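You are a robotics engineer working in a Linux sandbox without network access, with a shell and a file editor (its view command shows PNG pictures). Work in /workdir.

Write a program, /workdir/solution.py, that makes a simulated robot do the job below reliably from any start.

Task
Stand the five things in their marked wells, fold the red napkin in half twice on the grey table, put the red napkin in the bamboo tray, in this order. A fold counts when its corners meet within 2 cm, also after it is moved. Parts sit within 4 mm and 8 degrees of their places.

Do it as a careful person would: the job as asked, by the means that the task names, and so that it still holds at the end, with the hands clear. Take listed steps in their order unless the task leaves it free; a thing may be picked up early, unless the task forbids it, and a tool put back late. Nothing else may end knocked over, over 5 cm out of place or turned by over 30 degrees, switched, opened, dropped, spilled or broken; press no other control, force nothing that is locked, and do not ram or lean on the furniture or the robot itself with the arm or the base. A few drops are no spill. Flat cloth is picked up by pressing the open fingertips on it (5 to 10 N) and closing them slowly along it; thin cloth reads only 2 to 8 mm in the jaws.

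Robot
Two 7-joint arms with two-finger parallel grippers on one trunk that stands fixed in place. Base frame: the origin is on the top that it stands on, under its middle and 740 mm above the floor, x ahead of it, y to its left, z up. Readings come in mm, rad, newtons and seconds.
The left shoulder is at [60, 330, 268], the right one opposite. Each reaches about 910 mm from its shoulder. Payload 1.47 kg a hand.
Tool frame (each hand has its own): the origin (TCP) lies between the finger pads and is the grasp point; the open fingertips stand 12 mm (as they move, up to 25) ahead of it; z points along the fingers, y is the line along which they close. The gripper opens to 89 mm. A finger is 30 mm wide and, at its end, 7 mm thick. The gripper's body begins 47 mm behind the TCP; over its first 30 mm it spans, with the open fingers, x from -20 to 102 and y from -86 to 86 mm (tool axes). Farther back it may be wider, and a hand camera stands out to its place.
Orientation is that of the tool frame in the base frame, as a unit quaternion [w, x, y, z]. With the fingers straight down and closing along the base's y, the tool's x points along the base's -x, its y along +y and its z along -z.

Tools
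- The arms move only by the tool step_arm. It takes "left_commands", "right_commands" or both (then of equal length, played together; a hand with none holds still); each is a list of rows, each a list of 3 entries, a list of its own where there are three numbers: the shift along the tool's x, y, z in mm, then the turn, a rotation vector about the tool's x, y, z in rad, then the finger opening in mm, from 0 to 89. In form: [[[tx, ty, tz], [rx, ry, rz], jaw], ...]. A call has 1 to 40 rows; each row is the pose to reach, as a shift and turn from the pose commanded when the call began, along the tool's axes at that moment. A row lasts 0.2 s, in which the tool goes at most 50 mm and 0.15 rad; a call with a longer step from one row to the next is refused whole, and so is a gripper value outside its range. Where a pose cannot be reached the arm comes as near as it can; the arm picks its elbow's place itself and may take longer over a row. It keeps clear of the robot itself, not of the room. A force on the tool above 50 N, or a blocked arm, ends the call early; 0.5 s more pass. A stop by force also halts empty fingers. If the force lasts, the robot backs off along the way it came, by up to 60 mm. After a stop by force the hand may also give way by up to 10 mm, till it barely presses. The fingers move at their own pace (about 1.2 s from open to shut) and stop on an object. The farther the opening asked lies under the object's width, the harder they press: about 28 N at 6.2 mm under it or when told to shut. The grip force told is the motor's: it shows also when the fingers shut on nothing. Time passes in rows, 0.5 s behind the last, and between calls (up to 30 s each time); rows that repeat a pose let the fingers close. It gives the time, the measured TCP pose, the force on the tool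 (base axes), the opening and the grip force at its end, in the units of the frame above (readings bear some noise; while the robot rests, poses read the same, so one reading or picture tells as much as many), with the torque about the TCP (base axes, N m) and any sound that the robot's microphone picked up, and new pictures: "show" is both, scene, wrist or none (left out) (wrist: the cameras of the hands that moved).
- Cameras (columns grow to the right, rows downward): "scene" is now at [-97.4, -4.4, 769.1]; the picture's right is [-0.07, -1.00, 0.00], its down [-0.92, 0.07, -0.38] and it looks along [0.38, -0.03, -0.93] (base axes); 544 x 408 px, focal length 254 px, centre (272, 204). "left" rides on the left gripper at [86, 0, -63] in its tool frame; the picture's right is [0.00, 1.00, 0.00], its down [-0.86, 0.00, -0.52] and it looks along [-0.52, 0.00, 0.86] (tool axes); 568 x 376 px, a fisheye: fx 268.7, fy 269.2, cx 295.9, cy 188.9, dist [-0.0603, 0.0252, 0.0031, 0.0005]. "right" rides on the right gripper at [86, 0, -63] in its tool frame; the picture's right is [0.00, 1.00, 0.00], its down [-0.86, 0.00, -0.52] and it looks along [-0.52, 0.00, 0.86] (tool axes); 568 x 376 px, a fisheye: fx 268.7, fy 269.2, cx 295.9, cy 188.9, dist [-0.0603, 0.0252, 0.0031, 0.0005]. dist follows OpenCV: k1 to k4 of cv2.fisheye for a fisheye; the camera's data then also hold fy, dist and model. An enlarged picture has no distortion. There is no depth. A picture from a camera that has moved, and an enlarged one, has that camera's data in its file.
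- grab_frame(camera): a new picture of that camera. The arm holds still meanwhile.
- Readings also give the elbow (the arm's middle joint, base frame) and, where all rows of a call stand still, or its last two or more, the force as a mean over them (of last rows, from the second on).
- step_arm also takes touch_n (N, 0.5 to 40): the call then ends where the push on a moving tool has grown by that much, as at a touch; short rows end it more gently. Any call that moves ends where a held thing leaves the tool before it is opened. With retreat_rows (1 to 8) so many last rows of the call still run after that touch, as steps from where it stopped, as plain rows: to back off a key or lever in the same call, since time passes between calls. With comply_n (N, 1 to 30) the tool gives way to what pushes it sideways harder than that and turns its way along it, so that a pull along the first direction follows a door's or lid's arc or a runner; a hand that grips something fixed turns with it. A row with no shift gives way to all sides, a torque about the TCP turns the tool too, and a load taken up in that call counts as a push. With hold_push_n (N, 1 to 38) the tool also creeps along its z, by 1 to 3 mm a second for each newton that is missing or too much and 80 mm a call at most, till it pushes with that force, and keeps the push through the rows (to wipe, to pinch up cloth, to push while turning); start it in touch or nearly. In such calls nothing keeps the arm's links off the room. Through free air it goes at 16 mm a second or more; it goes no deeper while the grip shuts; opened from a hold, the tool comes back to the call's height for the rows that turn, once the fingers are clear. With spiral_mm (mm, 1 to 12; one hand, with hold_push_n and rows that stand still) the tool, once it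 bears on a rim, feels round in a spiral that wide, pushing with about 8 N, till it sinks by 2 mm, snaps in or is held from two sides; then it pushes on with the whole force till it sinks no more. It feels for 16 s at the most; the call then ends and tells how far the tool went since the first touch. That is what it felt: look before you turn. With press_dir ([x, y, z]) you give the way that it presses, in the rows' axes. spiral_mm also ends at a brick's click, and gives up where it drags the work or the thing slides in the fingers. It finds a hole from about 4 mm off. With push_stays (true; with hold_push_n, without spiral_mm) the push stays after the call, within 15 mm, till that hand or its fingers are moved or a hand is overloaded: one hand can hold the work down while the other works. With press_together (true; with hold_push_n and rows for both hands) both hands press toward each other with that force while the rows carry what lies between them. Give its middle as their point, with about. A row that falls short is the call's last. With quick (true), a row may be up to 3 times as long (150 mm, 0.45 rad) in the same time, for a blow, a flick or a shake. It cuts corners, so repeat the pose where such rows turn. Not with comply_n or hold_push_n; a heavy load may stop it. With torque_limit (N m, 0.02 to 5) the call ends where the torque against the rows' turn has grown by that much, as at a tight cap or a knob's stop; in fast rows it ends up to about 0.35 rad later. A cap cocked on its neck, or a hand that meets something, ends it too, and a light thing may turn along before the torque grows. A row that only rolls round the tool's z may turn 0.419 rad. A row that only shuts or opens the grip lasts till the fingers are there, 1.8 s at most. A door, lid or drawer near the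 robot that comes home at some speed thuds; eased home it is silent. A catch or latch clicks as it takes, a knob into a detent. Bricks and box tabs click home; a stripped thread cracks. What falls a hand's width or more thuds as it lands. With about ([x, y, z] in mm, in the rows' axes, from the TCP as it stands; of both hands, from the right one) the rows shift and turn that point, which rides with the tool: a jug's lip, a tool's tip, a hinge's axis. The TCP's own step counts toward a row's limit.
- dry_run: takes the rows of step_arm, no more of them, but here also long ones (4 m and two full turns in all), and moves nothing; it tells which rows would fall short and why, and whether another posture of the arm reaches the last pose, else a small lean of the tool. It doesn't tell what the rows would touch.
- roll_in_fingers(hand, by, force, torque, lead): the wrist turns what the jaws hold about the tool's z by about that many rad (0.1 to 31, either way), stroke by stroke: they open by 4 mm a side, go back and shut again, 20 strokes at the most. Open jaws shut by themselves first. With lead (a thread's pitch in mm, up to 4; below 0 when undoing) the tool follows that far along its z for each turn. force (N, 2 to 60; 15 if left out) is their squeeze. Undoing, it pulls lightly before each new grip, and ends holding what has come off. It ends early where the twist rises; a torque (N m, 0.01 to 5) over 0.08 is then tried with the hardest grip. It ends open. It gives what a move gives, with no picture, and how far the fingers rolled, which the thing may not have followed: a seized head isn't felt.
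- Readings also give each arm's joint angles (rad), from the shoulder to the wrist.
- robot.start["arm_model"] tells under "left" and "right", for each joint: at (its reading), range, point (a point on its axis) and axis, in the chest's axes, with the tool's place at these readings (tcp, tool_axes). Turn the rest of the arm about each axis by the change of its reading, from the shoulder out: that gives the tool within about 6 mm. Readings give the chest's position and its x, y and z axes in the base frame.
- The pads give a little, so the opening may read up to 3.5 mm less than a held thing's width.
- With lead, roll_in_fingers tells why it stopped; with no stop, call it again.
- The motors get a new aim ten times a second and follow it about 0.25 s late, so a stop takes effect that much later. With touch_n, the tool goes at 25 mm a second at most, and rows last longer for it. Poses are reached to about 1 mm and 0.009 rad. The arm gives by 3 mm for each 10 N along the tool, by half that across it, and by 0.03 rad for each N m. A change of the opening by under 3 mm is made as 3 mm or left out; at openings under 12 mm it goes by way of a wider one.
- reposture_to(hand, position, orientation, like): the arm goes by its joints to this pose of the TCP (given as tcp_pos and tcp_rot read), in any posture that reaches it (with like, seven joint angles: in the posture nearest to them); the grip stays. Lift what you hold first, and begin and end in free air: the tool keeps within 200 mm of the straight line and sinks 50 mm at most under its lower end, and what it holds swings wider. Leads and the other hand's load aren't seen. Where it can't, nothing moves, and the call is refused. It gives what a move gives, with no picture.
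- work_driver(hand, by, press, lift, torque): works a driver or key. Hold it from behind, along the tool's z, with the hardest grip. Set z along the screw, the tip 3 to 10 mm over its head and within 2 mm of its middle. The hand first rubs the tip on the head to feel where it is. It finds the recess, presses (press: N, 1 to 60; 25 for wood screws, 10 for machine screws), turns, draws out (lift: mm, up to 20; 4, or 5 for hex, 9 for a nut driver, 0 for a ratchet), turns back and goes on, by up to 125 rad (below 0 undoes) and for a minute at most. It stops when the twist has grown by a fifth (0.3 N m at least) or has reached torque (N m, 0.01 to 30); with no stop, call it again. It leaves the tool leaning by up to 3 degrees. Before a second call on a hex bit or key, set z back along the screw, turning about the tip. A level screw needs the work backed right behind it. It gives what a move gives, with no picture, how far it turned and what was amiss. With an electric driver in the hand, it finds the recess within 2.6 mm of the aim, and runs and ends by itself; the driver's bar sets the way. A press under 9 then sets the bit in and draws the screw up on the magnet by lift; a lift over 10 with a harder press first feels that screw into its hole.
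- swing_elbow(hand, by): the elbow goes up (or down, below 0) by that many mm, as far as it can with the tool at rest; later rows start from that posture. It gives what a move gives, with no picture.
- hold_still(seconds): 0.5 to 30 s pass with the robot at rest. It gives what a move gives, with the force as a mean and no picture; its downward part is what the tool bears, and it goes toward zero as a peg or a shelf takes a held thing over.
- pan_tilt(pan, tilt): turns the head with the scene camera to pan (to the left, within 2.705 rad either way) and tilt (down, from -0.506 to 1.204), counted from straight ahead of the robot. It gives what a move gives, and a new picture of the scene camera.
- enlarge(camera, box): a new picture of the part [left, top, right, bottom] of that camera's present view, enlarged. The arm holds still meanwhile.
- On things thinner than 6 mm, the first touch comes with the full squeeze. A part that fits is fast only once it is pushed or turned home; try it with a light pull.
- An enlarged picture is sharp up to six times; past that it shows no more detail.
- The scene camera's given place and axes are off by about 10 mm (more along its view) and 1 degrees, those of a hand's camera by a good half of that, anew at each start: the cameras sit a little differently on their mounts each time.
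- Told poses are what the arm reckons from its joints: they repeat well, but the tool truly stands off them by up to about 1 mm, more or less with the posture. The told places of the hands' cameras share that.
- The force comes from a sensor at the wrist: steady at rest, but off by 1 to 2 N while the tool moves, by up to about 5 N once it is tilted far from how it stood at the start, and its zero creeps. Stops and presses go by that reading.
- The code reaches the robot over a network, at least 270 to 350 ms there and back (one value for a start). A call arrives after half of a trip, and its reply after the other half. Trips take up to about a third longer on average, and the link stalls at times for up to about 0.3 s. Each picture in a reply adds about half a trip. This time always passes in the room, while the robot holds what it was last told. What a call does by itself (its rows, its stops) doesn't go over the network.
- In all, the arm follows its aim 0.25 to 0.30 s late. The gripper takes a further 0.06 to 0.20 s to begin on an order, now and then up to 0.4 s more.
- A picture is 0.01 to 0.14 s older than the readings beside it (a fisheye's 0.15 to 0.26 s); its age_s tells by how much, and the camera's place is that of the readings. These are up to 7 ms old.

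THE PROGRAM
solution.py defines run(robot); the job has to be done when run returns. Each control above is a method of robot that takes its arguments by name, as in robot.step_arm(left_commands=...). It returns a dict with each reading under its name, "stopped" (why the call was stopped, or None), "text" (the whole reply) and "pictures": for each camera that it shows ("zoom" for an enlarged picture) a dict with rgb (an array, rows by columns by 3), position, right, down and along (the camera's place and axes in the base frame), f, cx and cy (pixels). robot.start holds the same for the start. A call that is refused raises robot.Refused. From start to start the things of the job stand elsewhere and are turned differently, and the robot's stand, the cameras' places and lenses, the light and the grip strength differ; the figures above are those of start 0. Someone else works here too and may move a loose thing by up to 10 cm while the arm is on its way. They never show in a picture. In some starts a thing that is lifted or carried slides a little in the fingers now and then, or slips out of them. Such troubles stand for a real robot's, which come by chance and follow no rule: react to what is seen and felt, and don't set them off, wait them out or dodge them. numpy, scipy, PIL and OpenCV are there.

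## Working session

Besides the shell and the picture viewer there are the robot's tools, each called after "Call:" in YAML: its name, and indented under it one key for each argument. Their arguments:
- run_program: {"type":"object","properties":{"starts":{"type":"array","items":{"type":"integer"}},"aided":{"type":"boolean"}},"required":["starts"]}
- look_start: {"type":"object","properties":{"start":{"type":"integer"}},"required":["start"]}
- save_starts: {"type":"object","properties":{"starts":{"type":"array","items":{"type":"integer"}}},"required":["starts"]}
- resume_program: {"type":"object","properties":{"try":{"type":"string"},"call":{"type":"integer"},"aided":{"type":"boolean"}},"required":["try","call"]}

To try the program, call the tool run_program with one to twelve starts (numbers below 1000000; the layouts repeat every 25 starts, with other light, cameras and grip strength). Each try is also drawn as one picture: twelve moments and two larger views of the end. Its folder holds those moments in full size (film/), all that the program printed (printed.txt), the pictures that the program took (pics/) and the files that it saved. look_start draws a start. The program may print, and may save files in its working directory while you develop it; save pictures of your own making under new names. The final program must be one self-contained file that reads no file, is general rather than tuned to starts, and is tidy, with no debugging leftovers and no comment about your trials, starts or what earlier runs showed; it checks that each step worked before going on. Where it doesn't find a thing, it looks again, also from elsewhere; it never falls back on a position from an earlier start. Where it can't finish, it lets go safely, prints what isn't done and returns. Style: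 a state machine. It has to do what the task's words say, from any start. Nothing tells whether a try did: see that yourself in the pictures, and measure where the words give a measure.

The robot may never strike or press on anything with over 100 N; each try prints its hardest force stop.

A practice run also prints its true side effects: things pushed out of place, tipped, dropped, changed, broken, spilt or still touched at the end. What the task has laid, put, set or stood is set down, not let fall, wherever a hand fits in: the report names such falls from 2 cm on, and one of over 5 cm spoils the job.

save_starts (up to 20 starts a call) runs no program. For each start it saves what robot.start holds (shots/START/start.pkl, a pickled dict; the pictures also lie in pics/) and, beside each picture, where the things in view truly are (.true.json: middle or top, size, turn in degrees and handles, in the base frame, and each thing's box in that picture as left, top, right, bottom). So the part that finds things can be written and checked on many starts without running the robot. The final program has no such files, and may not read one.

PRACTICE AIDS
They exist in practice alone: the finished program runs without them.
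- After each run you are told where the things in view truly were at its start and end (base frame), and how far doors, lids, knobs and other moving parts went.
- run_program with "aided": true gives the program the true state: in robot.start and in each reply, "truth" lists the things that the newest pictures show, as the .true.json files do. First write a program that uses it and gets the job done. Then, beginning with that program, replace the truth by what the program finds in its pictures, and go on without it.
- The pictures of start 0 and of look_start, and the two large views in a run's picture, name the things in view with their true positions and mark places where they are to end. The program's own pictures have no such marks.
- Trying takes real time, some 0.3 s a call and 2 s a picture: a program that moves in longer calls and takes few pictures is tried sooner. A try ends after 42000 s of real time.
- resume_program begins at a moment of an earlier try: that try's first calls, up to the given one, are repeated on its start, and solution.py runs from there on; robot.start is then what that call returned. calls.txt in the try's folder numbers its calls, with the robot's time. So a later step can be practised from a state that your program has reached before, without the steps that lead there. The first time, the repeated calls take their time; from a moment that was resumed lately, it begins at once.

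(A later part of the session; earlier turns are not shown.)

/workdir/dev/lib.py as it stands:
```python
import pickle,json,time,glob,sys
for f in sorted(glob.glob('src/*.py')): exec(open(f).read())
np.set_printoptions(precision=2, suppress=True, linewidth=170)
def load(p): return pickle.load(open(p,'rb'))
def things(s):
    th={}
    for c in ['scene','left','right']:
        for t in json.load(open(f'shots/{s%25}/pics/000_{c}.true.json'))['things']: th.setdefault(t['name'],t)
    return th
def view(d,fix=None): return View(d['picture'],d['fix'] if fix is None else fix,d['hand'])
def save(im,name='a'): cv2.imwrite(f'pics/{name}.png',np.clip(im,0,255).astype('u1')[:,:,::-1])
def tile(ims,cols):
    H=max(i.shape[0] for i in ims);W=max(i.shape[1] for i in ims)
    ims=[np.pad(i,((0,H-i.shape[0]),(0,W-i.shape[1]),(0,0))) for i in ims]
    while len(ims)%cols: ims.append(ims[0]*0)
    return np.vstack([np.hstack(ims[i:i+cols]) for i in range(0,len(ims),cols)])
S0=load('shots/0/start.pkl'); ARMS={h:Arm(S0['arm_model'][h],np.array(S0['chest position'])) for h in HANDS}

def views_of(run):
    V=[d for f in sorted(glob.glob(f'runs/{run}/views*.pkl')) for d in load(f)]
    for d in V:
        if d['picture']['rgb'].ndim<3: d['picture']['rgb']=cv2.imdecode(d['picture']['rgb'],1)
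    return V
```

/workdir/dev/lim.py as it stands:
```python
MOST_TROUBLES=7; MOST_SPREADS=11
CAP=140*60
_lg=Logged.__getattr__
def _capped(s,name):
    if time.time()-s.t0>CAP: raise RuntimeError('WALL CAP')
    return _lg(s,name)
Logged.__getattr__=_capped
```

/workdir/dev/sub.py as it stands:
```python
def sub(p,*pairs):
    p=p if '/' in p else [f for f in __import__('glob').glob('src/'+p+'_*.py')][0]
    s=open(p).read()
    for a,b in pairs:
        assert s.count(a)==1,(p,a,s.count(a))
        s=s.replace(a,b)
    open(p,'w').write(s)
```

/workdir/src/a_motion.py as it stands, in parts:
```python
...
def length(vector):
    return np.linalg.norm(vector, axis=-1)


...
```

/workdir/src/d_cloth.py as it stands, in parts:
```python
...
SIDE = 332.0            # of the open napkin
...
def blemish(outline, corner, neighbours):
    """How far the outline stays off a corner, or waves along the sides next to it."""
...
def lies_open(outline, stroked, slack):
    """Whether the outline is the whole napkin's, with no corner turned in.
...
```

```bash
cd /workdir && cat src/e_hands.py
```

```text
# ---------------------------------------------------------------- handling cloth

PINCH_OPENING = 44.0
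PINCH_FORCE = 6.0
CORNER_INSET = 34.0     # of a pinch, along the edge that it closes along
NEAREST = 138.0         # that the two hands come to each other
STRIP_X = 318.0         # the middle of the strip along y on which the napkin is laid
ASIDE = pose_of((400, -480), 300, PI)  # where the right hand waits
SETTLED = "held thing"  # is in the reason for a stop also when cloth only settles in the fingers
SHOULDERS = {"left": np.array([60, 330, 268]), "right": np.array([60, -330, 268])}

# A stage is a dict with a pose for each hand that takes part in a move.


def goals_of(*stages):
    return {hand: [stage[hand] for stage in stages] for hand in stages[0]}


def middle_of(stage):
    return np.mean([pose[:2] for pose in stage.values()], axis=0)


def span_of(stage):
    """From the right hand to the left one; zero if only one takes part."""
    poses = list(stage.values())
    return poses[0][:2] - poses[-1][:2]


def lifted(stage, by):
    return {hand: raised(pose, by) for hand, pose in stage.items()}


def widened(stage, apart):
    """The stage with the hands that far apart."""
    middle, scale = middle_of(stage), apart / max(length(span_of(stage)), 1.0)
    return {hand: shifted(pose, (pose[:2] - middle) * (scale - 1)) for hand, pose in stage.items()}


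def stage_of(rig, hands):
    return {hand: rig.pose(hand) for hand in hands}


def tip_pose(xy, z, heading, swing=(0.0, 0.0), opening=0.0):
    """The pose that has the fingertips' middle at a place. swing is the way they lean, and how far."""
    pose = pose_of(xy, z, heading, *turned(swing, -heading))
    pose[:3] -= finger_length(opening) * axes_of(pose)[:, 2]
    return pose


def eased_pose(hand, xy, z, heading, swing=(0.0, 0.0), reach=615):
    """The same for shut fingers; near to a shoulder, or far from its own, the hand leans to ease the reach."""
    wrist = np.r_[xy - 270 * np.sin(swing), z + 270 * np.cos(length(swing))]
    own, other = wrist - SHOULDERS[hand], (wrist - SHOULDERS[hand] * (1, -1, 1))[:2]
    excess = max(0.0, length(own) - reach) + min(0.0, length(own[:2]) - min(222 + z / 2, 310))
    ease = excess * unit(angle_of(own)) + min(0.0, length(other) - 165) * unit(angle_of(other))
    return tip_pose(xy, z, heading, swing + ease / 250)


def level_pose(hand, xy, z, heading):
    """The same, but the hand only pitches, so that both fingertips can bear on the table."""
    swings = np.outer(sorted(np.linspace(-0.52, 0.52, 53), key=abs), unit(heading))
    swing = swings[np.minimum(length(xy - 270 * np.sin(swings) - SHOULDERS[hand][:2]), 232).argmax()]
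    return tip_pose(xy, z + 15 * length(swing), heading, swing)


def over_cloth(xy, heading):
    return tip_pose(xy, 10.0, heading)


def below(stage):
    """The hands upright over the cloth, with their fingertips where the stage has them."""
    return {hand: over_cloth((pose[:3] + FINGERTIP * axes_of(pose)[:, 2])[:2], pose[3])
            for hand, pose in stage.items()}


def aloft(stage, z, swing=(0.0, 0.0)):
    """The stage at that height. A hand that reaches far across leans, so that its wrist stays on its own side."""
    def leaning(hand, y):
        side = np.sign(SHOULDERS[hand][1])
        return np.array(swing) - (0, side * np.clip((-side * y - 120) / 330, 0, 0.35))

    return {hand: eased_pose(hand, pose[:2], z, pose[3], leaning(hand, pose[1])) for hand, pose in stage.items()}


def bearing(stage, z=10.0):
    return {hand: level_pose(hand, pose[:2], z, pose[3]) for hand, pose in stage.items()}


def holds_cloth(rig, hand):
    return rig.jaw[hand] == 0 and 0.5 < rig.gap(hand) < 16


def carry_cloth(rig, stages, stride):
    """Takes held cloth through the stages; one on the way that an arm cannot quite reach is passed by."""
    for _ in range(len(stages) + 1):
        stopped = rig.play(rig.lines(goals_of(*stages), stride))
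        if stopped and SETTLED not in stopped or not all(holds_cloth(rig, hand) for hand in stages[0]):
            raise Trouble(stopped or "a hand does not hold the napkin")
        misses = [max(length(rig.measured(hand)[0] - pose[:3]) for hand, pose in stage.items()) for stage in stages]
        if misses[-1] < (3 if stopped else 20):
            return
        stages = stages[np.argmin(misses) + 1:] or stages[-1:]
    raise Trouble("a hand fell short with the napkin")


def lift_off(rig, hands, aside=(0, 0)):
    poses = {hand: shifted(rig.pose(hand), aside) for hand in hands}
    stages = [lifted(poses, 12), aloft(below(poses), 75), aloft(below(poses), 150)]
    try:
        rig.move(goals_of(*stages), 35)
    except Trouble:
        rig.move(goals_of(lifted(stage_of(rig, hands), 40), stages[-1]), 35)


def take_up_position(rig, stages, opening):
    """Brings the hands to the first stage. Returns whether the robot can go on through the others."""
    try:
        rig.park_left()
        rig.travel("right", stages[0].get("right", ASIDE), opening)
        if "left" in stages[0]:
            rig.travel("left", stages[0]["left"], opening)
    except Trouble:
        return False
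    return rig.reaches(goals_of(*stages))


# ---- pinching it up from the table

@dataclass
class Course:
    """How hanging cloth is laid out: the hands go from start along way, sinking, and it trails them."""
    start: np.ndarray
    way: float
    profile: tuple      # how far along, and how high, the fingertips are at each stage
    heading: float      # of the hands, or the opposite of it
    lean: float = 0.0   # of the fingers toward the trailing cloth, at the end
    drift: float = 0.0  # of the start along x, for each mm that the hands are apart


def along_the_table(end, way, drop, drag, heading, **others):
    """For cloth that hangs drop below the fingertips. Its lower edge is dragged, so as not to curl under."""
    profile = ((0, drop + 25), (10, drop + 12), (drag - 5, drop - 9), (drag + 30, drop - 29),
               (drag + drop - 20, 34), (drag + drop, 15))
    return Course(end - (drag + drop) * unit(way), way, profile, heading, **others)


def over_the_edge(front, y):
    """Toward the robot from beyond the table, whose edge strokes out what is turned under."""
    profile = ((0, SIDE), (0, 140), (55, 125), (150, 60), (SIDE + 12, 28), (SIDE + 37, 15))
    return Course(np.array([front + 45, y]), PI, profile, 0.0)


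@dataclass
class Handling:
    """A plan for pinching the cloth, lifting it and laying it out anew."""
    pinches: dict
    course: Course
    apart: float = 0.0  # the hands, when they have pinched
    widest: float = 0.0  # and at the most, when they have pulled the cloth taut

    @property
    def strokes(self):
        """Whether the cloth is drawn over the table's edge."""
        return self.course.way == PI

    def swung(self, share, apart):
        """The hands on their way from the pinches (share 0) round to the course's start (share 1)."""
        course, stage, turn = self.course, widened(self.pinches, apart), 0.0
        middle, start = middle_of(stage), course.start + (course.drift * apart, 0)
        if len(stage) == 2:
            turn = (course.way + PI / 4) % PI - PI / 4 - wrap(angle_of(span_of(stage)) - PI / 2)
        return {hand: over_cloth(middle + share * (start - middle) + turned(pose[:2] - middle, share * turn),
                                 pose[3] + share * (turn + wrap(2 * (course.heading - pose[3] - turn)) / 2))
                for hand, pose in stage.items()}

    def lifting(self):
        return [aloft(self.swung(share, self.apart - 4), 20 + rise * (self.course.profile[0][1] - 20))
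                for share, rise in ((0, 0.2), (0, 0.5), (0.08, 0.8), (0.3, 1), (0.65, 1), (1, 1))]

    def laying(self, apart):
        course, hanging = self.course, self.swung(1, apart)
        way, run = unit(course.way), course.profile[-1][0]
        return [aloft({hand: shifted(pose, ahead * way) for hand, pose in hanging.items()},
                      z, -course.lean * ahead / run * way) for ahead, z in course.profile]

    def stages(self):
        laying = self.laying(self.widest)
        return [aloft(self.pinches, 150), bearing(self.pinches), bearing(widened(self.pinches, self.apart)),
                *self.lifting(), *laying, bearing(below(laying[-1]))]

    def turned_hands(self):
        """The same plan for each way round that the hands can be."""
        for turns in product((0, PI), repeat=len(self.pinches)):
            yield replace(self, pinches={hand: pose + [0, 0, 0, turn, 0, 0]
                                         for (hand, pose), turn in zip(self.pinches.items(), turns)})


def roomiest(rig, plans, obstacles):
    """Those ways to carry out the plans that the arms can follow, the roomiest first."""
    plans = [way for plan in plans for way in plan.turned_hands()]
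    rooms = [rig.room_along(goals_of(*plan.stages()), obstacles) for plan in plans]
    return [plans[i] for i in np.argsort(rooms)[::-1] if rooms[i] > 9]


def edge_pinch(place, along, side):
    """A pinch that closes along an edge, which has the cloth to its left (side 1) or right (-1)."""
    inward = along + side * PI / 2
    return over_cloth(place + 14 * unit(inward), inward)


def corner_pinch(tip, side):
    """A pinch at a tip, on the edge that leaves it (side 1) or comes to it (-1)."""
    return edge_pinch(tip.place + CORNER_INSET * unit(tip.edges[side]), tip.edges[side], side)


def spreadings(one, other, widest, front, limit):
    """Plans for laying the cloth out, same face up and short of y = limit, by two pinches in their
    order on the outline: over the table's edge, and either way along the table."""
    drop, apart = SIDE - 30, max(length(one[:2] - other[:2]) - PINCH_OPENING, NEAREST)
    courses = [over_the_edge(front, limit - SIDE / 2),
               *[along_the_table(np.array([front - 74, y]), way, drop, 45, PI / 2, drift=-0.5)
                 for y, way in ((limit - drop - 43, -PI / 2), (limit - 25, PI / 2))]]
    return [Handling(dict(zip(HANDS, order)), course, apart, max(widest, apart))
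            for order, course in zip(((one, other), (one, other), (other, one)), courses)]


def side_spreadings(first, second, front, limit):
    """By the two corners of a side that lies smooth."""
    one, other = corner_pinch(first, 1), corner_pinch(second, -1)
    return spreadings(one, other, length(one[:2] - other[:2]) - PINCH_OPENING + 25, front, limit)


def rough_spreadings(outline, first, second, inset, front, limit):
    """By the edge between two tips. Only the surer corner is pinched itself, for a tip that is a fold
    would keep its crease; the other hand stays inset from its tip."""
    edge, steps = stretch(outline, first, second), int(inset / OUTLINE_STEP)
    pinches, run = [], len(edge) * OUTLINE_STEP - PINCH_OPENING
    for tip, other, side in ((first, second, 1), (second, first, -1)):
        if tip.trust > other.trust:
            pinches.append(corner_pinch(tip, side))
            run -= CORNER_INSET
        else:
            place, way, _ = fit_line(edge[::side][steps - 10:steps + 11])
            pinches.append(edge_pinch(place, angle_of(way), side))
            run -= inset
    roomy = length(pinches[0][:2] - pinches[1][:2]) > NEAREST and run > NEAREST
    return spreadings(*pinches, min(run + 50, SIDE - 80), front, limit) if roomy else []


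def draggings(pinch, limit):
    """By one hand; a corner comes to lie at the trailing end."""
    course = along_the_table(np.array([STRIP_X, limit - 25]), PI / 2, SIDE + 40, 45, PI / 2)
    return [Handling({hand: pinch}, course) for hand in HANDS]


def halvings(ends, limit):
    """Plans for lifting the cloth by the line between two places on its edges, so that it hangs
    doubled and taut, and for laying it down short of y = limit."""
    along = angle_of(ends[1] - ends[0])
    poses = [over_cloth(end + side * 16 * unit(along), along) for end, side in zip(ends, (1, -1))]
    apart, drop, drag = length(poses[0][:2] - poses[1][:2]), (SIDE - PINCH_OPENING) / 2, 75
    course = along_the_table(np.array([STRIP_X, limit + 6 - drag - drop]), -PI / 2, drop, drag, 0.0, lean=0.5)
    return [Handling(dict(zip(HANDS, order)), course, apart, apart + 2) for order in (poses, poses[::-1])]


def work_on_cloth(rig, start, end, openings, force):
    """Goes from one stage to the other, and from one opening to the other, with the fingertips pressed down.

    Returns why it stopped, or None.
    """
    farthest = max(length((end[hand] - start[hand])[:4] * (1, 1, 0, 60)) for hand in start)
    shares = np.r_[np.zeros(8), np.linspace(0, 1, int(max(np.ptp(openings) / 4, farthest / 6)) + 2)[1:], 1]
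    jaws = openings[0] + shares * (openings[1] - openings[0])
    stages = [{hand: raised(pose + share * (end[hand] - pose), finger_length(jaw) - finger_length(jaws[0]))
               for hand, pose in start.items()} for share, jaw in zip(shares, jaws)]
    return rig.play(goals_of(*stages), dict.fromkeys(start, jaws), hold_push_n=force)


def take_hold(rig, plan):
    """Shuts the fingertips along the cloth, which raises a ridge; a hand that gets none tries again."""
    pinches, drawn = bearing(plan.pinches), bearing(widened(plan.pinches, plan.apart))
    for opening in PINCH_OPENING + np.array([0, 6, 14]):
        rig.move(goals_of(lifted(pinches, 25), pinches), 35, opening)
        if work_on_cloth(rig, pinches, drawn, (opening, 0), PINCH_FORCE):
            rig.set_jaws(pinches, 0)
        rig.play(goals_of(lifted(stage_of(rig, pinches), 14)))
        pinches = {hand: pose for hand, pose in pinches.items() if not 1.35 < rig.gap(hand) < 16}
        if not pinches:
            return
        rig.set_jaws(pinches, opening)
    raise Trouble("the napkin does not come up in the fingers")


def smooth_out(rig, hands):
    """Undoes the pinches. The hands come down inward, so that the loose ends trail outward; then the
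    fingers open pressed on the cloth, and the outer ones draw the ridges out."""
    stage, opening = below(stage_of(rig, hands)), PINCH_OPENING + 12
    apart = length(span_of(stage))
    start = bearing(widened(stage, apart - 14), 4)
    rig.play(rig.lines(goals_of(bearing(stage, 14), start), 6))
    work_on_cloth(rig, start, bearing(widened(stage, apart + opening + 3), 4), (0, opening), 4)


# ---- taking it by its faces where it juts over the table's front edge

OVERHANG = 26.0
EDGE_OPENING = 84.0
SCOOP_LEAN = 0.68
SCOOP_HEIGHT = 11.0
OUTWARD = {"left": PI / 2, "right": -PI / 2}    # headings that keep the cameras apart


def side_places(side, inward=0.0):
    """For each hand, a place by one end of a side of the folded cloth, which runs from right to left."""
    along = angle_of(side[1] - side[0])
    return {hand: side.mean(0) + out * unit(along) + inward * unit(along + PI / 2)
            for hand, out in zip(HANDS, (66.5, -66.5))}


def leaning_stage(places, z, lean, opening=0.0):
    """The hands side by side, leaning toward -x, each with its lower fingertip at its place
    and its upper one clear of the table."""
    stage = {}
    for hand, place in places.items():
        inward = np.array([-np.sign(lean), 0.0, 0.0]) * opening / 2
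        pose = eased_pose(hand, place + inward[:2], z, OUTWARD[hand], np.array([-lean, 0.0]), 640)
        _, across, ahead = axes_of(pose).T
        upward = across * np.sign(across[2]) * opening / 2
        pose[:3] += (FINGERTIP - finger_length(opening)) * ahead + upward - inward
        stage[hand] = raised(pose, max(0.0, SCOOP_HEIGHT - z - 2 * upward[2]))
    return stage


def moved(places, x, y=0.0):
    return {hand: place + (x, y) for hand, place in places.items()}


def between(places, others, share):
    return {hand: place + share * (others[hand] - place) for hand, place in places.items()}


def pressing_stage(side, inward):
    """The hands over the cloth, that far inward of the two ends of a side, where they can slide it."""
    turn = angle_of(side[1] - side[0]) - PI / 2
    return {hand: raised(over_cloth(place, OUTWARD[hand] + turn), 6)
            for hand, place in side_places(side, inward).items()}


def scooping(places):
    """Stages that bring a finger of each hand down past the jutting cloth, in under it, and up to the
    places; the last three brush the cloth outward and upward, so that it comes to lie along the pads."""
    sweep = ((-3, -41), (6, -20), (8, 6), (0, SCOOP_HEIGHT))
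    return ([leaning_stage(moved(places, 40), z, 0.35, EDGE_OPENING) for z in (130, -17)]
            + [leaning_stage(moved(places, out), z, SCOOP_LEAN, EDGE_OPENING) for out, z in sweep])


def scoop_up(rig, places):
    """Lifts the jutting cloth on one finger of each hand, and shuts the other on it."""
    stages, jaws = scooping(places), np.r_[np.linspace(EDGE_OPENING, 0, 13)[1:], 0, 0]
    rig.move(goals_of(*stages[1:3]), 22)
    rig.move(goals_of(*stages[3:]), 8)
    stages = [leaning_stage(places, SCOOP_HEIGHT, SCOOP_LEAN, jaw) for jaw in jaws]
    if rig.play(goals_of(*stages), dict.fromkeys(places, jaws)):
        rig.move(goals_of(stages[-1]), 5)


def turning_over(start, end):
    """Stages that carry the held end in an arc over the rest of the cloth; the third is the highest."""
    return [leaning_stage(between(start, end, share), z, lean) for share, z, lean in (
        (0.07, 48, 0.4), (0.22, 95, 0.3), (0.45, 120, 0.15), (0.7, 104, 0), (0.9, 58, -0.15), (1, 16, -0.2))]


def stowing(start, end):
    """Stages that lift the folded cloth clear, take it over the tray and draw it out on its floor."""
    hang = SIDE / 2 - OVERHANG
    over = moved(end, -hang - 20)
    return [leaning_stage(places, z, 0.4) for places, z in (
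        (moved(start, -12), 50), (moved(start, -45), 125), (moved(start, -85), hang + 50),
        (between(moved(start, -85), over, 0.5), hang + 55), (over, hang + 45), (moved(over, 3), hang + 12),
        (moved(over, 50), hang - 22), (moved(end, -30), 50), (end, TRAY_FLOOR + 15))]


def let_go(rig, places, z, lean):
    """Draws the lower finger out from under the cloth's end, which settles, and lifts the hands."""
    shares, back = np.linspace(0, 1, 7)[1:], 30 * np.sign(lean)
    stages = [leaning_stage(moved(places, share * back), z, lean, 28 * share) for share in shares]
    rig.play(goals_of(*stages), dict.fromkeys(places, 28 * shares))
    rig.move(goals_of(leaning_stage(moved(places, 1.15 * back), z + 20, lean, 28),
                      leaning_stage(moved(places, back), 75, lean, 28),
                      leaning_stage(moved(places, 40 if lean < 0 else 0), HOVER, 0.2, 28)), 25)
```

```bash
cd /workdir && cat dev/t71.py | head -60; cat dev/log.py dev/fixed.py dev/trace.py dev/spy.py | head -150
```

```text
exec(open('dev/lib.py').read())
D=[d for f in sys.argv[1:] for d in load(f'pics/surv{f}.pkl')]
R=[]
for d in D:
    a,o,b=d['outlines']
    if area_of(o)/SIDE**2<0.96 or d['true'] is None: continue
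    c=d['true']; q,stray=square_of(o); sides=length(q-np.roll(q,1,0))
    if np.abs(sides-SIDE).max()>13 or stray>19: continue
    pin=[l for l in open(f"runs/{d['run']}/log.txt") if l.startswith('   pinch ')]
    st=bool(d['k'] and d['k']<=len(pin) and 'edge' in pin[d['k']-1]); tips=tips_of(o,(a,b)); op=lies_open(o,st,0)
    for i in range(4):
        if st and q[i,0]>q[:,0].mean(): continue
        t=min(tips,key=lambda t:length(t.place-q[i])); near=np.roll(o,15-t.index,0)[:31]
        par=[distances(near,x) for x in (a,b)]
        cc=c[length(c[:,:2]-q[i]).argmin()]
        R.append((length(cc-np.r_[q[i],1]),f"{d['run'][:3]} {d['run'].split('start')[1]:2} {d['k']} z {cc[2]:.0f} blem {blemish(o,q[i],q[[i-1,i-3]]):.1f} trust {t.trust:.2f} par {par[0].mean():.1f} {par[1].mean():.1f} max {par[0].max():.1f} {par[1].max():.1f} short {SIDE-sides[i]:.0f} {SIDE-sides[i-3]:.0f} {'OPEN' if op else ''}"))
for r in sorted(R)[::-1][:60]: print(round(r[0]),r[1])
import sys, pickle, time, traceback
np.set_printoptions(precision=2, suppress=True, linewidth=170)
class Logged:
    """dev wrapper: logs calls"""
    def __init__(s, robot):
        s.r = robot; s.start = robot.start; s.Refused = robot.Refused; s.n = 0; s.f = open('calls.log', 'w'); s.truth = robot.start.get('truth'); s.t0=time.time()
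        if len(s.start.get('pictures', {})) < 3:
            s.start = dict(s.start); s.start['pictures'] = dict(pickle.load(open('/workdir/shots/0/start.pkl', 'rb'))['pictures'], **s.start.get('pictures', {}))
    nap = None
    def __getattr__(s, name):
        def call(**kw):
            r = getattr(s.r, name)(**kw); s.n += 1
            if r.get('truth'): s.truth = r['truth']
            o = {k: (len(v) if k.endswith('commands') else v) for k, v in kw.items() if k not in ('like', 'orientation')}
            line = f"{s.n} {name} {o} real {time.time()-s.t0:.0f}"
            if 'right_tcp_pos' in r:
                hs = [h for h in HANDS if h + '_commands' in kw or kw.get('hand') == h]
                line += f" t={r['clock']} " + ' '.join(f"|{h[0]} {r[h+'_tcp_pos']} F{r[h+'_force']} gap {r[h+'_finger_gap']} gf {r[h+'_grip_force']}" for h in hs) + f" {r['stopped']}"
            keys = ('clock','left_','right_','chest','head','left joints','right joints','left elbow','right elbow')
            if name not in ('enlarge','grab_frame'):
                for l in r['text'].split('\n'):
                    if l and not l.startswith(keys) and 'every row is in reach' not in l: line += '\n      > ' + l[:330]
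            print(line, file=s.f, flush=True)
            return r
        return call
    def true(s, name):
        for t in s.truth or []:
            if t['name'] == name: return t
def keep(name, obj):
    pickle.dump(obj, open(name + '.pkl', 'wb'))
VIEWS = []
_look = Rig.look
def look_logged(self, camera, around=None):
    v = _look(self, camera, around)
    VIEWS.append(dict(picture=dict(v.picture, rgb=cv2.imencode('.png', np.asarray(v.picture['rgb'], np.uint8))[1]), hand=v.hand, fix=self.fix[camera].copy(), camera=camera, truth=self.robot.truth, n=self.robot.n, tag=getattr(self, 'tag', '')))
    return v
Rig.look = look_logged
def dev_run(main):
    def run(robot):
        sys.stdout = open('log.txt', 'w', buffering=1)
        try: main(Logged(robot))
        except Exception: traceback.print_exc(file=sys.stdout)
        for i in range(0, len(VIEWS), 70): keep('views' + (str(i // 70) if i else ''), VIEWS[i:i + 70])
    return run
FIX = np.array([-0.6489991083952897, -0.5666983016593325, 4.95923738472077, -0.00046913073776190035, -0.0029383405060898673, -0.0033614319477180167]); TRAY_Y = 270
# dev: traces states and key functions
def _wrap_state(name):
    f = getattr(Job, name)
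    def g(self, *a):
        self.rig.tag = name; print('STATE', name, self.rig.reading['clock'], 'call', self.rig.robot.n)
        return f(self, *a)
    g.__name__ = name; setattr(Job, name, g)
for _n in 'recover locate_tray measure_wells survey_things pick carry place check_seat feel_table_edge survey_napkin spread fold_once slide_out fold_again turn_round stow check_tray lay_down stand_up take_back flick'.split():
    if hasattr(Job, _n): _wrap_state(_n)
_outl = Job.napkin_outlines
def _outl2(self, *a):
    o = _outl(self, *a); t = self.rig.robot.true('red napkin')
    if t:
        c = np.array(t['own_corners']); print('   TRUE', c.astype(int).tolist(), t['lies_open'], 'top', t['top_z'], 'max', length(c[:, None] - c).max().round())
    sq, stray = square_of(o[len(o) // 2]); print('   square', sq.round().astype(int).tolist(), 'sides', length(sq - np.roll(sq, 1, 0)).round(), 'stray', round(stray, 1), 'area', round(area_of(o[len(o) // 2]) / SIDE ** 2, 2), 'front', self.front)
    self.rig.robot.nap = t
    return o
Job.napkin_outlines = _outl2
_hold = take_hold
def take_hold(rig, plan):
    t = getattr(rig.robot, 'nap', None); pinches = plan.pinches
    c = np.array(t['own_corners']) if isinstance(t, dict) else np.zeros((1, 3))
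    print('   pinch', 'edge' if plan.course.way == PI else 'half' if plan.course.lean else 'y', {h: (p[:2].round().tolist(), float(round(p[3], 1)), 'corner', int(length(c[:, :2] - p[:2]).argmin()), round(length(c[:, :2] - p[:2]).min())) for h, p in pinches.items()})
    try: _hold(rig, plan)
    finally: print('   pinched', [rig.gap(h) for h in pinches])
_scoop = scoop_up
def scoop_up(rig, *a):
    try: return _scoop(rig, *a)
    finally: print('   scooped', [rig.gap(h) for h in HANDS])
_feel = Rig.feel
def _feel2(self, goals, *a):
    r = _feel(self, goals, *a)
    print('   feel', r, [(self.measured(h)[0].round(1).tolist(), float(round(self.measured(h)[0][2] - goals[h][-1][2], 1)), self.force(h).tolist()) for h in goals]); return r
Rig.feel = _feel2
_tt = trace_top
def trace_top(view, kind, place, floor, *a):
    r = _tt(view, kind, place, floor, *a); print('   top', kind.label, floor, None if r is None else r - place); return r
_ea = edges_at
def edges_at(o, c):
    r = _ea(o, c); print('   edges', c, r); return r
def main(robot):
    job = Job(robot)
    if 'VARY' in globals(): VARY(robot)
    if robot.start['clock'] > 5:
        job.rig.fix['right'] = FIX; job.waiting = []; job.tray = np.array([300.5, TRAY_Y, 0.]); job.wells = {'x': 0}
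        job.locate_tray = RESUME(job) if 'RESUME' in globals() else job.locate_tray
    job.run()
run = dev_run(main)
# dev: extra pictures around the face grip and the releases
def snap(rig, tag, hands=('left',), jaw=True):
    old = getattr(rig, 'tag', '')
    for hand in hands:
        rig.tag = tag
        if jaw:
            r = rig.robot.enlarge(camera=hand, box=[110, 90, 480, 340]); v = r['pictures']['zoom']
            VIEWS.append(dict(picture=dict(v, rgb=cv2.imencode('.png', np.asarray(v['rgb'], np.uint8))[1]), n=rig.robot.n, tag=tag))
        else: rig.look(hand)
    rig.tag = old; t = rig.robot.true('red napkin')
    if t: c = np.array(t['own_corners']); print('   SNAP', tag, c.astype(int).tolist(), 'max', length(c[:, None] - c).max().round(), [rig.gap(h) for h in HANDS])
_play = Rig.play
def _play2(self, tracks, jaws=None, **o):
    if jaws and len(tracks) == 2 and np.ndim(jaws['left']) and len(jaws['left']) == 14 and jaws['left'][0] > 70: snap(self, 'before', HANDS)
    return _play(self, tracks, jaws, **o)
Rig.play = _play2
_scoop2 = scoop_up
def scoop_up(rig, *a):
    try: return _scoop2(rig, *a)
    finally: snap(rig, 'scooped', HANDS)
_letgo = let_go
def let_go(rig, *a):
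    snap(rig, 'down'); _letgo(rig, *a); snap(rig, 'laid', jaw=False)
```

```bash
cd /workdir && python3 - <<'EOF'
import sys; sys.path.insert(0,'dev')
from sub import sub
sub('d',('def lies_open(outline, stroked, slack):','def lies_open(outline, tips, stroked, slack):'),
('''    allowed = 8.7 + 4 * stroked * (corners[:, 0] > corners[:, 0].mean())
    blemishes = [blemish(outline, corners[i], corners[[i - 1, i - 3]]) for i in range(4)]
    return max(stray - 13, np.abs(sides - SIDE).max() - 11, *(blemishes - allowed)) < slack
''','''    flaws = [stray - 13, np.abs(sides - SIDE).max() - 11]
    for i, corner in enumerate(corners):
        spot = blemish(outline, corner, corners[[i - 1, i - 3]]) - 8.7
        trust = min(tips, key=lambda tip: length(tip.place - corner)).trust if tips else 0.0
        flaws += [spot - 4] if stroked and corner[0] > corners[:, 0].mean() else [spot, 50 * (0.285 - trust)]
    return max(flaws) < slack
'''))
sub('f',('lies_open(self.outline, self.stroked, slack)','lies_open(self.outline, self.tips, self.stroked, slack)'))
EOF
sed -i 's/lies_open(o,st,0)/lies_open(o,tips,st,0)/' dev/t71.py; grep -n "lies_open(" dev/*.py | head; python3 build.py dev/log.py dev/fixed.py dev/trace.py dev/spy.py dev/lim.py; python3 dev/t71.py 057 058 060 062 064 | head -40
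```

```text
dev/t22.py:10:    if lies_open(o): plan=next((w for e in middle_lines(o,job.tips) for w in job.safe_ways(halvings(e,job.free_limit()-205))),None); what='fold'
dev/t32.py:12:    print(d['run'][1:3],d['run'][9:],d['n'],lies_open(o),'stray',round(stray,1),'blunt',distances(c,o).round(),'| half',v[3].round(),'blunt',distances(ideal,o).round(),'all',np.min([distances(ideal,x) for x in (a,o,b)],0).round(),'true',length(t[order]-at_height(ideal,0)).round(),'z',t[order,2])
dev/t42.py:8:    print(d['run'][:3],d['run'].split('start')[1],d['k'],f'a {a:.2f} stray {stray:.1f} corner {distances(q,o).max():.1f} sides',(sides-SIDE).round().astype(int),'true sides',(ts-SIDE).round().astype(int),'diag',(length(c[:2,:2]-c[2:,:2])-SIDE*2**.5).round().astype(int),'z',c[:,2].astype(int),lies_open(o),len(middle_lines(o,tips)))
dev/t46.py:13:    if lies_open(o): plan=next((w for e in middle_lines(o,job.tips) for w in job.safe_ways(halvings(e,job.free_limit()-205))),None); what='fold'
dev/t55.py:14:    R.append((errs.max(),f"{d['run'][:3]} {d['run'].split('start')[1]:2} {d['k']} err {errs.round().astype(int)} z {c[:,2].astype(int)} | a {a:.2f} stray {stray:.1f} corners {cd.round().astype(int)} oth {np.round(oth).astype(int)} at {q[i].round().astype(int)} sides {(sides-SIDE).round().astype(int)} {lies_open(o)} {len(middle_lines(o,tips_of(o,d['outlines'][::2])))}"))
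dev/t58.py:12:    R.append((errs.max(),f"{d['run'][:3]} {d['run'].split('start')[1]:2} {d['k']} {'edge' if st else '    '} err {errs.round().astype(int)} z {c[:,2].max():.0f} blem {np.round(b,1)} front {(q[:,0]>q[:,0].mean())*1} stray {stray:.1f} side {np.abs(sides-SIDE).max():.0f} {'OPEN' if lies_open(o,st,0) else ''}"))
dev/t71.py:10:    st=bool(d['k'] and d['k']<=len(pin) and 'edge' in pin[d['k']-1]); tips=tips_of(o,(a,b)); op=lies_open(o,tips,st,0)
2228 lines
36 062 47 6 z 1 blem 13.3 trust 0.17 par 4.4 5.4 max 6.2 9.0 short 10 -5 
29 062 48 7 z 1 blem 12.1 trust 0.22 par 3.3 2.7 max 4.3 5.0 short -2 1 
28 064 70 2 z 1 blem 7.5 trust 0.48 par 1.9 2.3 max 3.6 4.0 short 12 11 
28 064 61 8 z 18 blem 12.3 trust 0.13 par 3.9 9.1 max 7.4 11.0 short 8 -3 
28 058 17 4 z 1 blem 9.3 trust 0.23 par 4.5 4.1 max 6.0 6.0 short -4 6 
28 064 61 10 z 1 blem 15.0 trust 0.22 par 3.6 3.2 max 6.5 6.3 short -1 1 
24 062 49 4 z 3 blem 16.9 trust 0.13 par 2.8 2.2 max 4.0 4.1 short -2 -2 
23 058 23 4 z 16 blem 11.0 trust 0.07 par 4.9 6.5 max 8.8 10.0 short 10 -2 
22 064 69 3 z 1 blem 7.9 trust 0.27 par 1.7 5.1 max 4.0 8.7 short 7 0 
22 062 48 5 z 1 blem 13.9 trust 0.24 par 0.9 2.4 max 2.0 3.1 short -1 -1 
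21 064 61 9 z 1 blem 12.2 trust 0.21 par 1.7 1.9 max 3.0 3.2 short -6 -0 
20 062 49 3 z 1 blem 15.8 trust 0.22 par 1.0 3.3 max 2.7 4.7 short 1 -3 
19 064 61 11 z 1 blem 12.3 trust 0.23 par 1.7 2.4 max 3.1 4.8 short 1 -4 
19 060 45 4 z 8 blem 10.2 trust 0.27 par 1.1 3.4 max 1.7 4.7 short -4 7 
16 060 41 5 z 2 blem 9.4 trust 0.15 par 4.8 7.4 max 9.4 12.5 short 9 -4 
15 058 17 5 z 9 blem 6.6 trust 0.39 par 2.6 2.6 max 4.3 5.0 short -1 -5 OPEN
15 064 65 7 z 3 blem 6.0 trust 0.47 par 2.3 3.5 max 4.0 5.0 short 1 -3 OPEN
14 060 45 5 z 10 blem 6.8 trust 0.30 par 3.1 3.7 max 5.0 5.2 short -1 7 OPEN
14 060 45 4 z 1 blem 9.1 trust 0.27 par 3.4 2.7 max 6.1 6.1 short 7 -3 
14 064 65 4 z 2 blem 6.6 trust 0.34 par 2.9 3.5 max 4.6 5.1 short -5 -4 OPEN
13 062 51 3 z 1 blem 7.0 trust 0.45 par 2.2 3.6 max 4.0 6.9 short -7 -0 OPEN
12 060 42 6 z 1 blem 5.5 trust 0.38 par 2.8 3.1 max 4.2 5.0 short -2 -3 OPEN
12 062 48 8 z 1 blem 6.2 trust 0.34 par 3.1 3.1 max 4.0 4.0 short -3 -4 OPEN
12 064 70 3 z 1 blem 5.8 trust 0.68 par 1.4 2.7 max 3.0 5.0 short -3 1 OPEN
12 058 9  5 z 1 blem 5.3 trust 0.53 par 1.8 3.8 max 3.0 5.0 short -3 -3 OPEN
12 062 48 5 z 1 blem 6.4 trust 0.27 par 3.1 4.0 max 4.1 5.2 short -1 -9 
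12 060 37 3 z 1 blem 7.1 trust 0.57 par 1.5 1.9 max 3.0 3.1 short 0 -5 OPEN
11 064 59 5 z 1 blem 5.3 trust 0.46 par 2.2 2.7 max 4.0 4.0 short -0 -3 OPEN
11 064 61 11 z 2 blem 6.0 trust 0.47 par 2.0 2.9 max 4.0 4.1 short -4 -0 
11 058 17 4 z 9 blem 5.1 trust 0.50 par 1.9 3.0 max 3.6 5.3 short -1 -4 
11 062 49 7 z 2 blem 8.9 trust 0.40 par 2.2 2.5 max 3.8 4.0 short -2 6 
11 062 58 7 z 1 blem 6.1 trust 0.60 par 1.6 1.7 max 2.6 3.0 short -1 0 OPEN
11 060 41 6 z 1 blem 4.3 trust 0.36 par 2.7 3.4 max 4.9 6.0 short -3 -5 OPEN
10 060 41 5 z 1 blem 3.1 trust 0.55 par 1.7 3.1 max 3.2 6.0 short -7 9 
10 064 67 2 z 1 blem 7.4 trust 0.51 par 1.8 2.4 max 3.0 5.1 short 1 8 OPEN
10 062 47 6 z 4 blem 7.0 trust 0.53 par 2.1 7.6 max 4.0 8.0 short -5 -5 
10 058 23 3 z 2 blem 4.4 trust 0.46 par 2.0 3.5 max 4.0 5.5 short -4 -5 
10 064 63 3 z 1 blem 4.9 trust 0.55 par 1.8 3.3 max 3.6 6.1 short 4 -2 OPEN
10 060 39 7 z 2 blem 4.6 trust 0.46 par 2.2 2.6 max 4.0 5.0 short -3 -5 OPEN
10 064 62 3 z 1 blem 5.0 trust 0.40 par 2.5 2.9 max 4.1 6.0 short -2 -5 OPEN
```

Call:
run_program:
  starts: [71,72,73,74,75,76,77,78,79,80,81,82]
  aided: true

```text
start 71: the program ran to its end; ended at 1108 s after 500 calls; force stops 0; side effects: none; picture: runs/065_start71/film.png
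truly, at the start (base frame, mm): salt shaker middle [322.0, -293.0, 32.0], turned 150.0 degrees; pepper shaker middle [229.0, -239.0, 32.0], turned 137.0 degrees; oil cruet middle [405.0, -195.0, 38.0], turned -89.0 degrees; toothpick case middle [341.0, -353.0, 36.0], turned -69.0 degrees; water cup middle [246.0, -393.0, 36.0], turned -153.0 degrees; red napkin middle [229.0, -37.0, 17.0], its own corners [[213.0, -80.0, 1.0], [125.0, -11.0, 14.0], [199.0, 67.0, 1.0], [368.0, -92.0, 5.0]], 31% lying open; grey table top [153.0, -15.0, 0.0], turned -90.0 degrees; taste tray top [341.0, 270.0, 5.0], turned 90.0 degrees; hand grip middle [285.0, -560.0, 6.0], turned 90.0 degrees; seed catcher middle [285.0, -655.0, 10.0], turned 90.0 degrees; cap nut middle [195.0, -555.0, 9.0], turned -90.0 degrees; bamboo tray middle [301.0, 270.0, 10.0], turned 90.0 degrees
truly, at the end (base frame, mm): salt shaker middle [187.0, 170.0, 37.0], turned 174.0 degrees; pepper shaker middle [188.0, 216.0, 37.0], turned 132.0 degrees; oil cruet middle [187.0, 264.0, 43.0], turned -79.0 degrees; toothpick case middle [187.0, 309.0, 41.0], turned -49.0 degrees; water cup middle [188.0, 360.0, 41.0], turned -105.0 degrees; red napkin middle [369.0, -43.0, -1.0], its own corners [[203.0, 38.0, 1.0], [521.0, 35.0, -27.0], [517.0, 32.0, -26.0], [223.0, 20.0, 1.0]], 49% lying open; grey table top [153.0, -15.0, 0.0], turned -90.0 degrees; taste tray top [340.0, 270.0, 5.0], turned 90.0 degrees; red mailer left inner wall middle [345.0, 624.0, 2.0], turned to 0.0 degrees (shut 90.0, open 0.0); red mailer left wall top middle [345.0, 657.0, 2.0], turned to 0.0 degrees (shut 90.0, open 0.0); red mailer left outer wall middle [345.0, 691.0, 2.0], turned to -0.0 degrees (shut 90.0, open 0.0);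 red mailer left front ear middle [426.0, 702.0, 2.0], turned to -0.0 degrees (shut 90.0, open 0.0); sea salt tin middle [301.0, 525.0, 9.0], turned 176.0 degrees; red mailer left back ear middle [263.0, 702.0, 2.0], turned to 0.0 degrees (shut 90.0, open 0.0); red mailer middle [345.0, 810.0, 2.0], turned 90.0 degrees; red mailer front wall middle [427.0, 810.0, 2.0], turned to 0.0 degrees (shut 90.0, open 0.0)
truly, parts that move: red mailer left back ear turns from 90 (shut) to 0 (open) degrees: 0 at the start, 0 to 0 on the way, 0 at the end; red mailer front wall turns from 90 (shut) to 0 (open) degrees: 0 at the start, 0 to 0 on the way, 0 at the end; red mailer left lid wing turns from 90 (shut) to 0 (open) degrees: 0 at the start, 0 to 0 on the way, 0 at the end; red mailer back wall turns from 90 (shut) to 0 (open) degrees: -0 at the start, -0 to -0 on the way, -0 at the end; red mailer lid turns from 90 (shut) to 0 (open) degrees: -0 at the start, -0 to -0 on the way, -0 at the end; red mailer right front ear turns from 90 (shut) to 0 (open) degrees: -0 at the start, -0 to -0 on the way, -0 at the end; red mailer left inner wall turns from 90 (shut) to 0 (open) degrees: 0 at the start, 0 to 0 on the way, 0 at the end; red mailer left wall top turns from 90 (shut) to 0 (open) degrees: 0 at the start, 0 to 0 on the way, 0 at the end

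start 72: the program ran to its end; ended at 761 s after 350 calls; force stops 0; side effects: none; picture: runs/065_start72/film.png
truly, at the start (base frame, mm): salt shaker middle [382.0, -376.0, 32.0], turned 167.0 degrees; pepper shaker middle [157.0, -277.0, 32.0], turned -29.0 degrees; oil cruet middle [449.0, -217.0, 38.0], turned -58.0 degrees; toothpick case middle [206.0, -353.0, 36.0], turned -6.0 degrees; water cup middle [317.0, -279.0, 36.0], turned -120.0 degrees; red napkin middle [314.0, -10.0, 18.0], its own corners [[270.0, -63.0, 5.0], [202.0, -6.0, 20.0], [284.0, 93.0, 1.0], [478.0, -70.0, 2.0]], 38% lying open; grey table top [153.0, -15.0, 0.0], turned -90.0 degrees; taste tray top [341.0, 270.0, 5.0], turned 90.0 degrees; hand grip middle [285.0, -560.0, 6.0], turned 90.0 degrees; seed catcher middle [285.0, -655.0, 10.0], turned 90.0 degrees; cap nut middle [195.0, -555.0, 9.0], turned -90.0 degrees; juice cup middle [285.0, -745.0, 20.0], turned 90.0 degrees; crossbar middle [205.0, -685.0, 9.0], turned 90.0 degrees; star nut middle [148.0, -675.0, 9.0], turned -90.0 degrees; press spindle middle [85.0, -650.0, 49.0], turned 90.0 degrees
truly, at the end (base frame, mm): salt shaker middle [188.0, 170.0, 37.0], turned -154.0 degrees; pepper shaker middle [188.0, 217.0, 37.0], turned -92.0 degrees; oil cruet middle [189.0, 264.0, 43.0], turned -47.0 degrees; toothpick case middle [189.0, 310.0, 41.0], turned 39.0 degrees; water cup middle [188.0, 360.0, 41.0], turned -108.0 degrees; red napkin middle [333.0, 244.0, 8.0], its own corners [[417.0, 170.0, 6.0], [419.0, 168.0, 7.0], [409.0, 169.0, 9.0], [416.0, 169.0, 6.0]], 26% lying open; grey table top [153.0, -15.0, 0.0], turned -90.0 degrees; taste tray top [340.0, 270.0, 5.0],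 turned 90.0 degrees; red mailer left inner wall middle [345.0, 624.0, 2.0], turned to 0.0 degrees (shut 90.0, open 0.0); red mailer left wall top middle [345.0, 657.0, 2.0], turned to 0.0 degrees (shut 90.0, open 0.0); red mailer left outer wall middle [345.0, 691.0, 2.0], turned to -0.0 degrees (shut 90.0, open 0.0); red mailer left front ear middle [426.0, 702.0, 2.0], turned to -0.0 degrees (shut 90.0, open 0.0); sea salt tin middle [301.0, 525.0, 9.0], turned 176.0 degrees; red mailer left back ear middle [263.0, 702.0, 2.0], turned to 0.0 degrees (shut 90.0, open 0.0); red mailer middle [345.0, 810.0, 2.0], turned 90.0 degrees; red mailer front wall middle [427.0, 810.0, 2.0], turned to 0.0 degrees (shut 90.0, open 0.0)
truly, parts that move: red mailer left wall top turns from 90 (shut) to 0 (open) degrees: 0 at the start, 0 to 0 on the way, 0 at the end; red mailer left inner wall turns from 90 (shut) to 0 (open) degrees: 0 at the start, 0 to 0 on the way, 0 at the end; red mailer left outer wall turns from 90 (shut) to 0 (open) degrees: -0 at the start, -0 to -0 on the way, -0 at the end; red mailer left front ear turns from 90 (shut) to 0 (open) degrees: -0 at the start, -0 to -0 on the way, -0 at the end; red mailer front wall turns from 90 (shut) to 0 (open) degrees: 0 at the start, 0 to 0 on the way, 0 at the end; red mailer left lid wing turns from 90 (shut) to 0 (open) degrees: 0 at the start, 0 to 0 on the way, 0 at the end; red mailer left back ear turns from 90 (shut) to 0 (open) degrees: 0 at the start, 0 to 0 on the way, 0 at the end; red mailer back wall turns from 90 (shut) to 0 (open) degrees: -0 at the start, -0 to -0 on the way, -0 at the end

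start 73: the program ran to its end; ended at 794 s after 361 calls; force stops 0; side effects: none; picture: runs/065_start73/film.png
truly, at the start (base frame, mm): salt shaker middle [388.0, -197.0, 32.0], turned -1.0 degrees; pepper shaker middle [444.0, -192.0, 32.0], turned -49.0 degrees; oil cruet middle [370.0, -269.0, 38.0], turned 144.0 degrees; toothpick case middle [215.0, -290.0, 36.0], turned -39.0 degrees; water cup middle [330.0, -355.0, 36.0], turned 57.0 degrees; red napkin middle [315.0, -28.0, 17.0], its own corners [[278.0, -77.0, 9.0], [198.0, -43.0, 15.0], [246.0, 83.0, 1.0], [485.0, -54.0, 1.0]], 38% lying open; grey table top [154.0, 35.0, 0.0], turned -90.0 degrees; taste tray top [341.0, 320.0, 5.0], turned 90.0 degrees; hand grip middle [285.0, -510.0, 6.0], turned 90.0 degrees; bamboo tray middle [301.0, 320.0, 10.0], turned 90.0 degrees; seed catcher middle [285.0, -605.0, 10.0], turned 90.0 degrees; cap nut middle [195.0, -505.0, 9.0], turned -90.0 degrees
truly, at the end (base frame, mm): salt shaker middle [188.0, 219.0, 37.0], turned 7.0 degrees; pepper shaker middle [188.0, 265.0, 37.0], turned -86.0 degrees; oil cruet middle [187.0, 315.0, 43.0], turned 163.0 degrees; toothpick case middle [187.0, 359.0, 41.0], turned -24.0 degrees; water cup middle [187.0, 409.0, 41.0], turned 93.0 degrees; red napkin middle [336.0, 295.0, 7.0], its own corners [[418.0, 220.0, 9.0], [408.0, 214.0, 10.0], [420.0, 222.0, 6.0], [420.0, 224.0, 7.0]], 27% lying open; grey table top [154.0, 35.0, 0.0], turned -90.0 degrees; taste tray top [340.0, 320.0, 5.0], turned 90.0 degrees; red mailer left inner wall middle [345.0, 674.0, 2.0], turned to 0.0 degrees (shut 90.0, open 0.0); sea salt tin middle [301.0, 575.0, 9.0], turned 176.0 degrees; red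 mailer left wall top middle [345.0, 707.0, 2.0], turned to 0.0 degrees (shut 90.0, open 0.0); red mailer left outer wall middle [345.0, 741.0, 2.0], turned to -0.0 degrees (shut 90.0, open 0.0); red mailer left front ear middle [426.0, 752.0, 2.0], turned to -0.0 degrees (shut 90.0, open 0.0); red mailer left back ear middle [263.0, 752.0, 2.0], turned to 0.0 degrees (shut 90.0, open 0.0); red mailer left lid wing middle [180.0, 761.0, 2.0], turned to 0.0 degrees (shut 90.0, open 0.0); red mailer middle [345.0, 860.0, 2.0], turned 90.0 degrees
truly, parts that move: red mailer left inner wall turns from 90 (shut) to 0 (open) degrees: 0 at the start, 0 to 0 on the way, 0 at the end; red mailer left wall top turns from 90 (shut) to 0 (open) degrees: 0 at the start, 0 to 0 on the way, 0 at the end; red mailer left outer wall turns from 90 (shut) to 0 (open) degrees: -0 at the start, -0 to -0 on the way, -0 at the end; red mailer left front ear turns from 90 (shut) to 0 (open) degrees: -0 at the start, -0 to -0 on the way, -0 at the end; red mailer left back ear turns from 90 (shut) to 0 (open) degrees: 0 at the start, 0 to 0 on the way, 0 at the end; red mailer front wall turns from 90 (shut) to 0 (open) degrees: 0 at the start, 0 to 0 on the way, 0 at the end; red mailer left lid wing turns from 90 (shut) to 0 (open) degrees: 0 at the start, 0 to 0 on the way, 0 at the end; red mailer back wall turns from 90 (shut) to 0 (open) degrees: -0 at the start, -0 to -0 on the way, -0 at the end

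start 74: the program ran to its end; ended at 1190 s after 526 calls; force stops 0; side effects: none; picture: runs/065_start74/film.png
truly, at the start (base frame, mm): salt shaker middle [414.0, -226.0, 32.0], turned -57.0 degrees; pepper shaker middle [397.0, -310.0, 32.0], turned 37.0 degrees; oil cruet middle [292.0, -273.0, 38.0], turned 5.0 degrees; toothpick case middle [402.0, -386.0, 36.0], turned 120.0 degrees; water cup middle [280.0, -375.0, 36.0], turned 63.0 degrees; red napkin middle [247.0, -82.0, 17.0], its own corners [[207.0, -115.0, 1.0], [141.0, -62.0, 20.0], [229.0, 50.0, 1.0], [355.0, -157.0, 1.0]], 36% lying open; grey table top [154.0, -15.0, 0.0], turned -90.0 degrees; taste tray top [340.0, 270.0, 5.0], turned 90.0 degrees; hand grip middle [286.0, -560.0, 6.0], turned 90.0 degrees; bamboo tray middle [300.0, 270.0, 10.0], turned 90.0 degrees; cap nut middle [196.0, -555.0, 9.0], turned -90.0 degrees; seed catcher middle [285.0, -655.0, 10.0], turned 90.0 degrees
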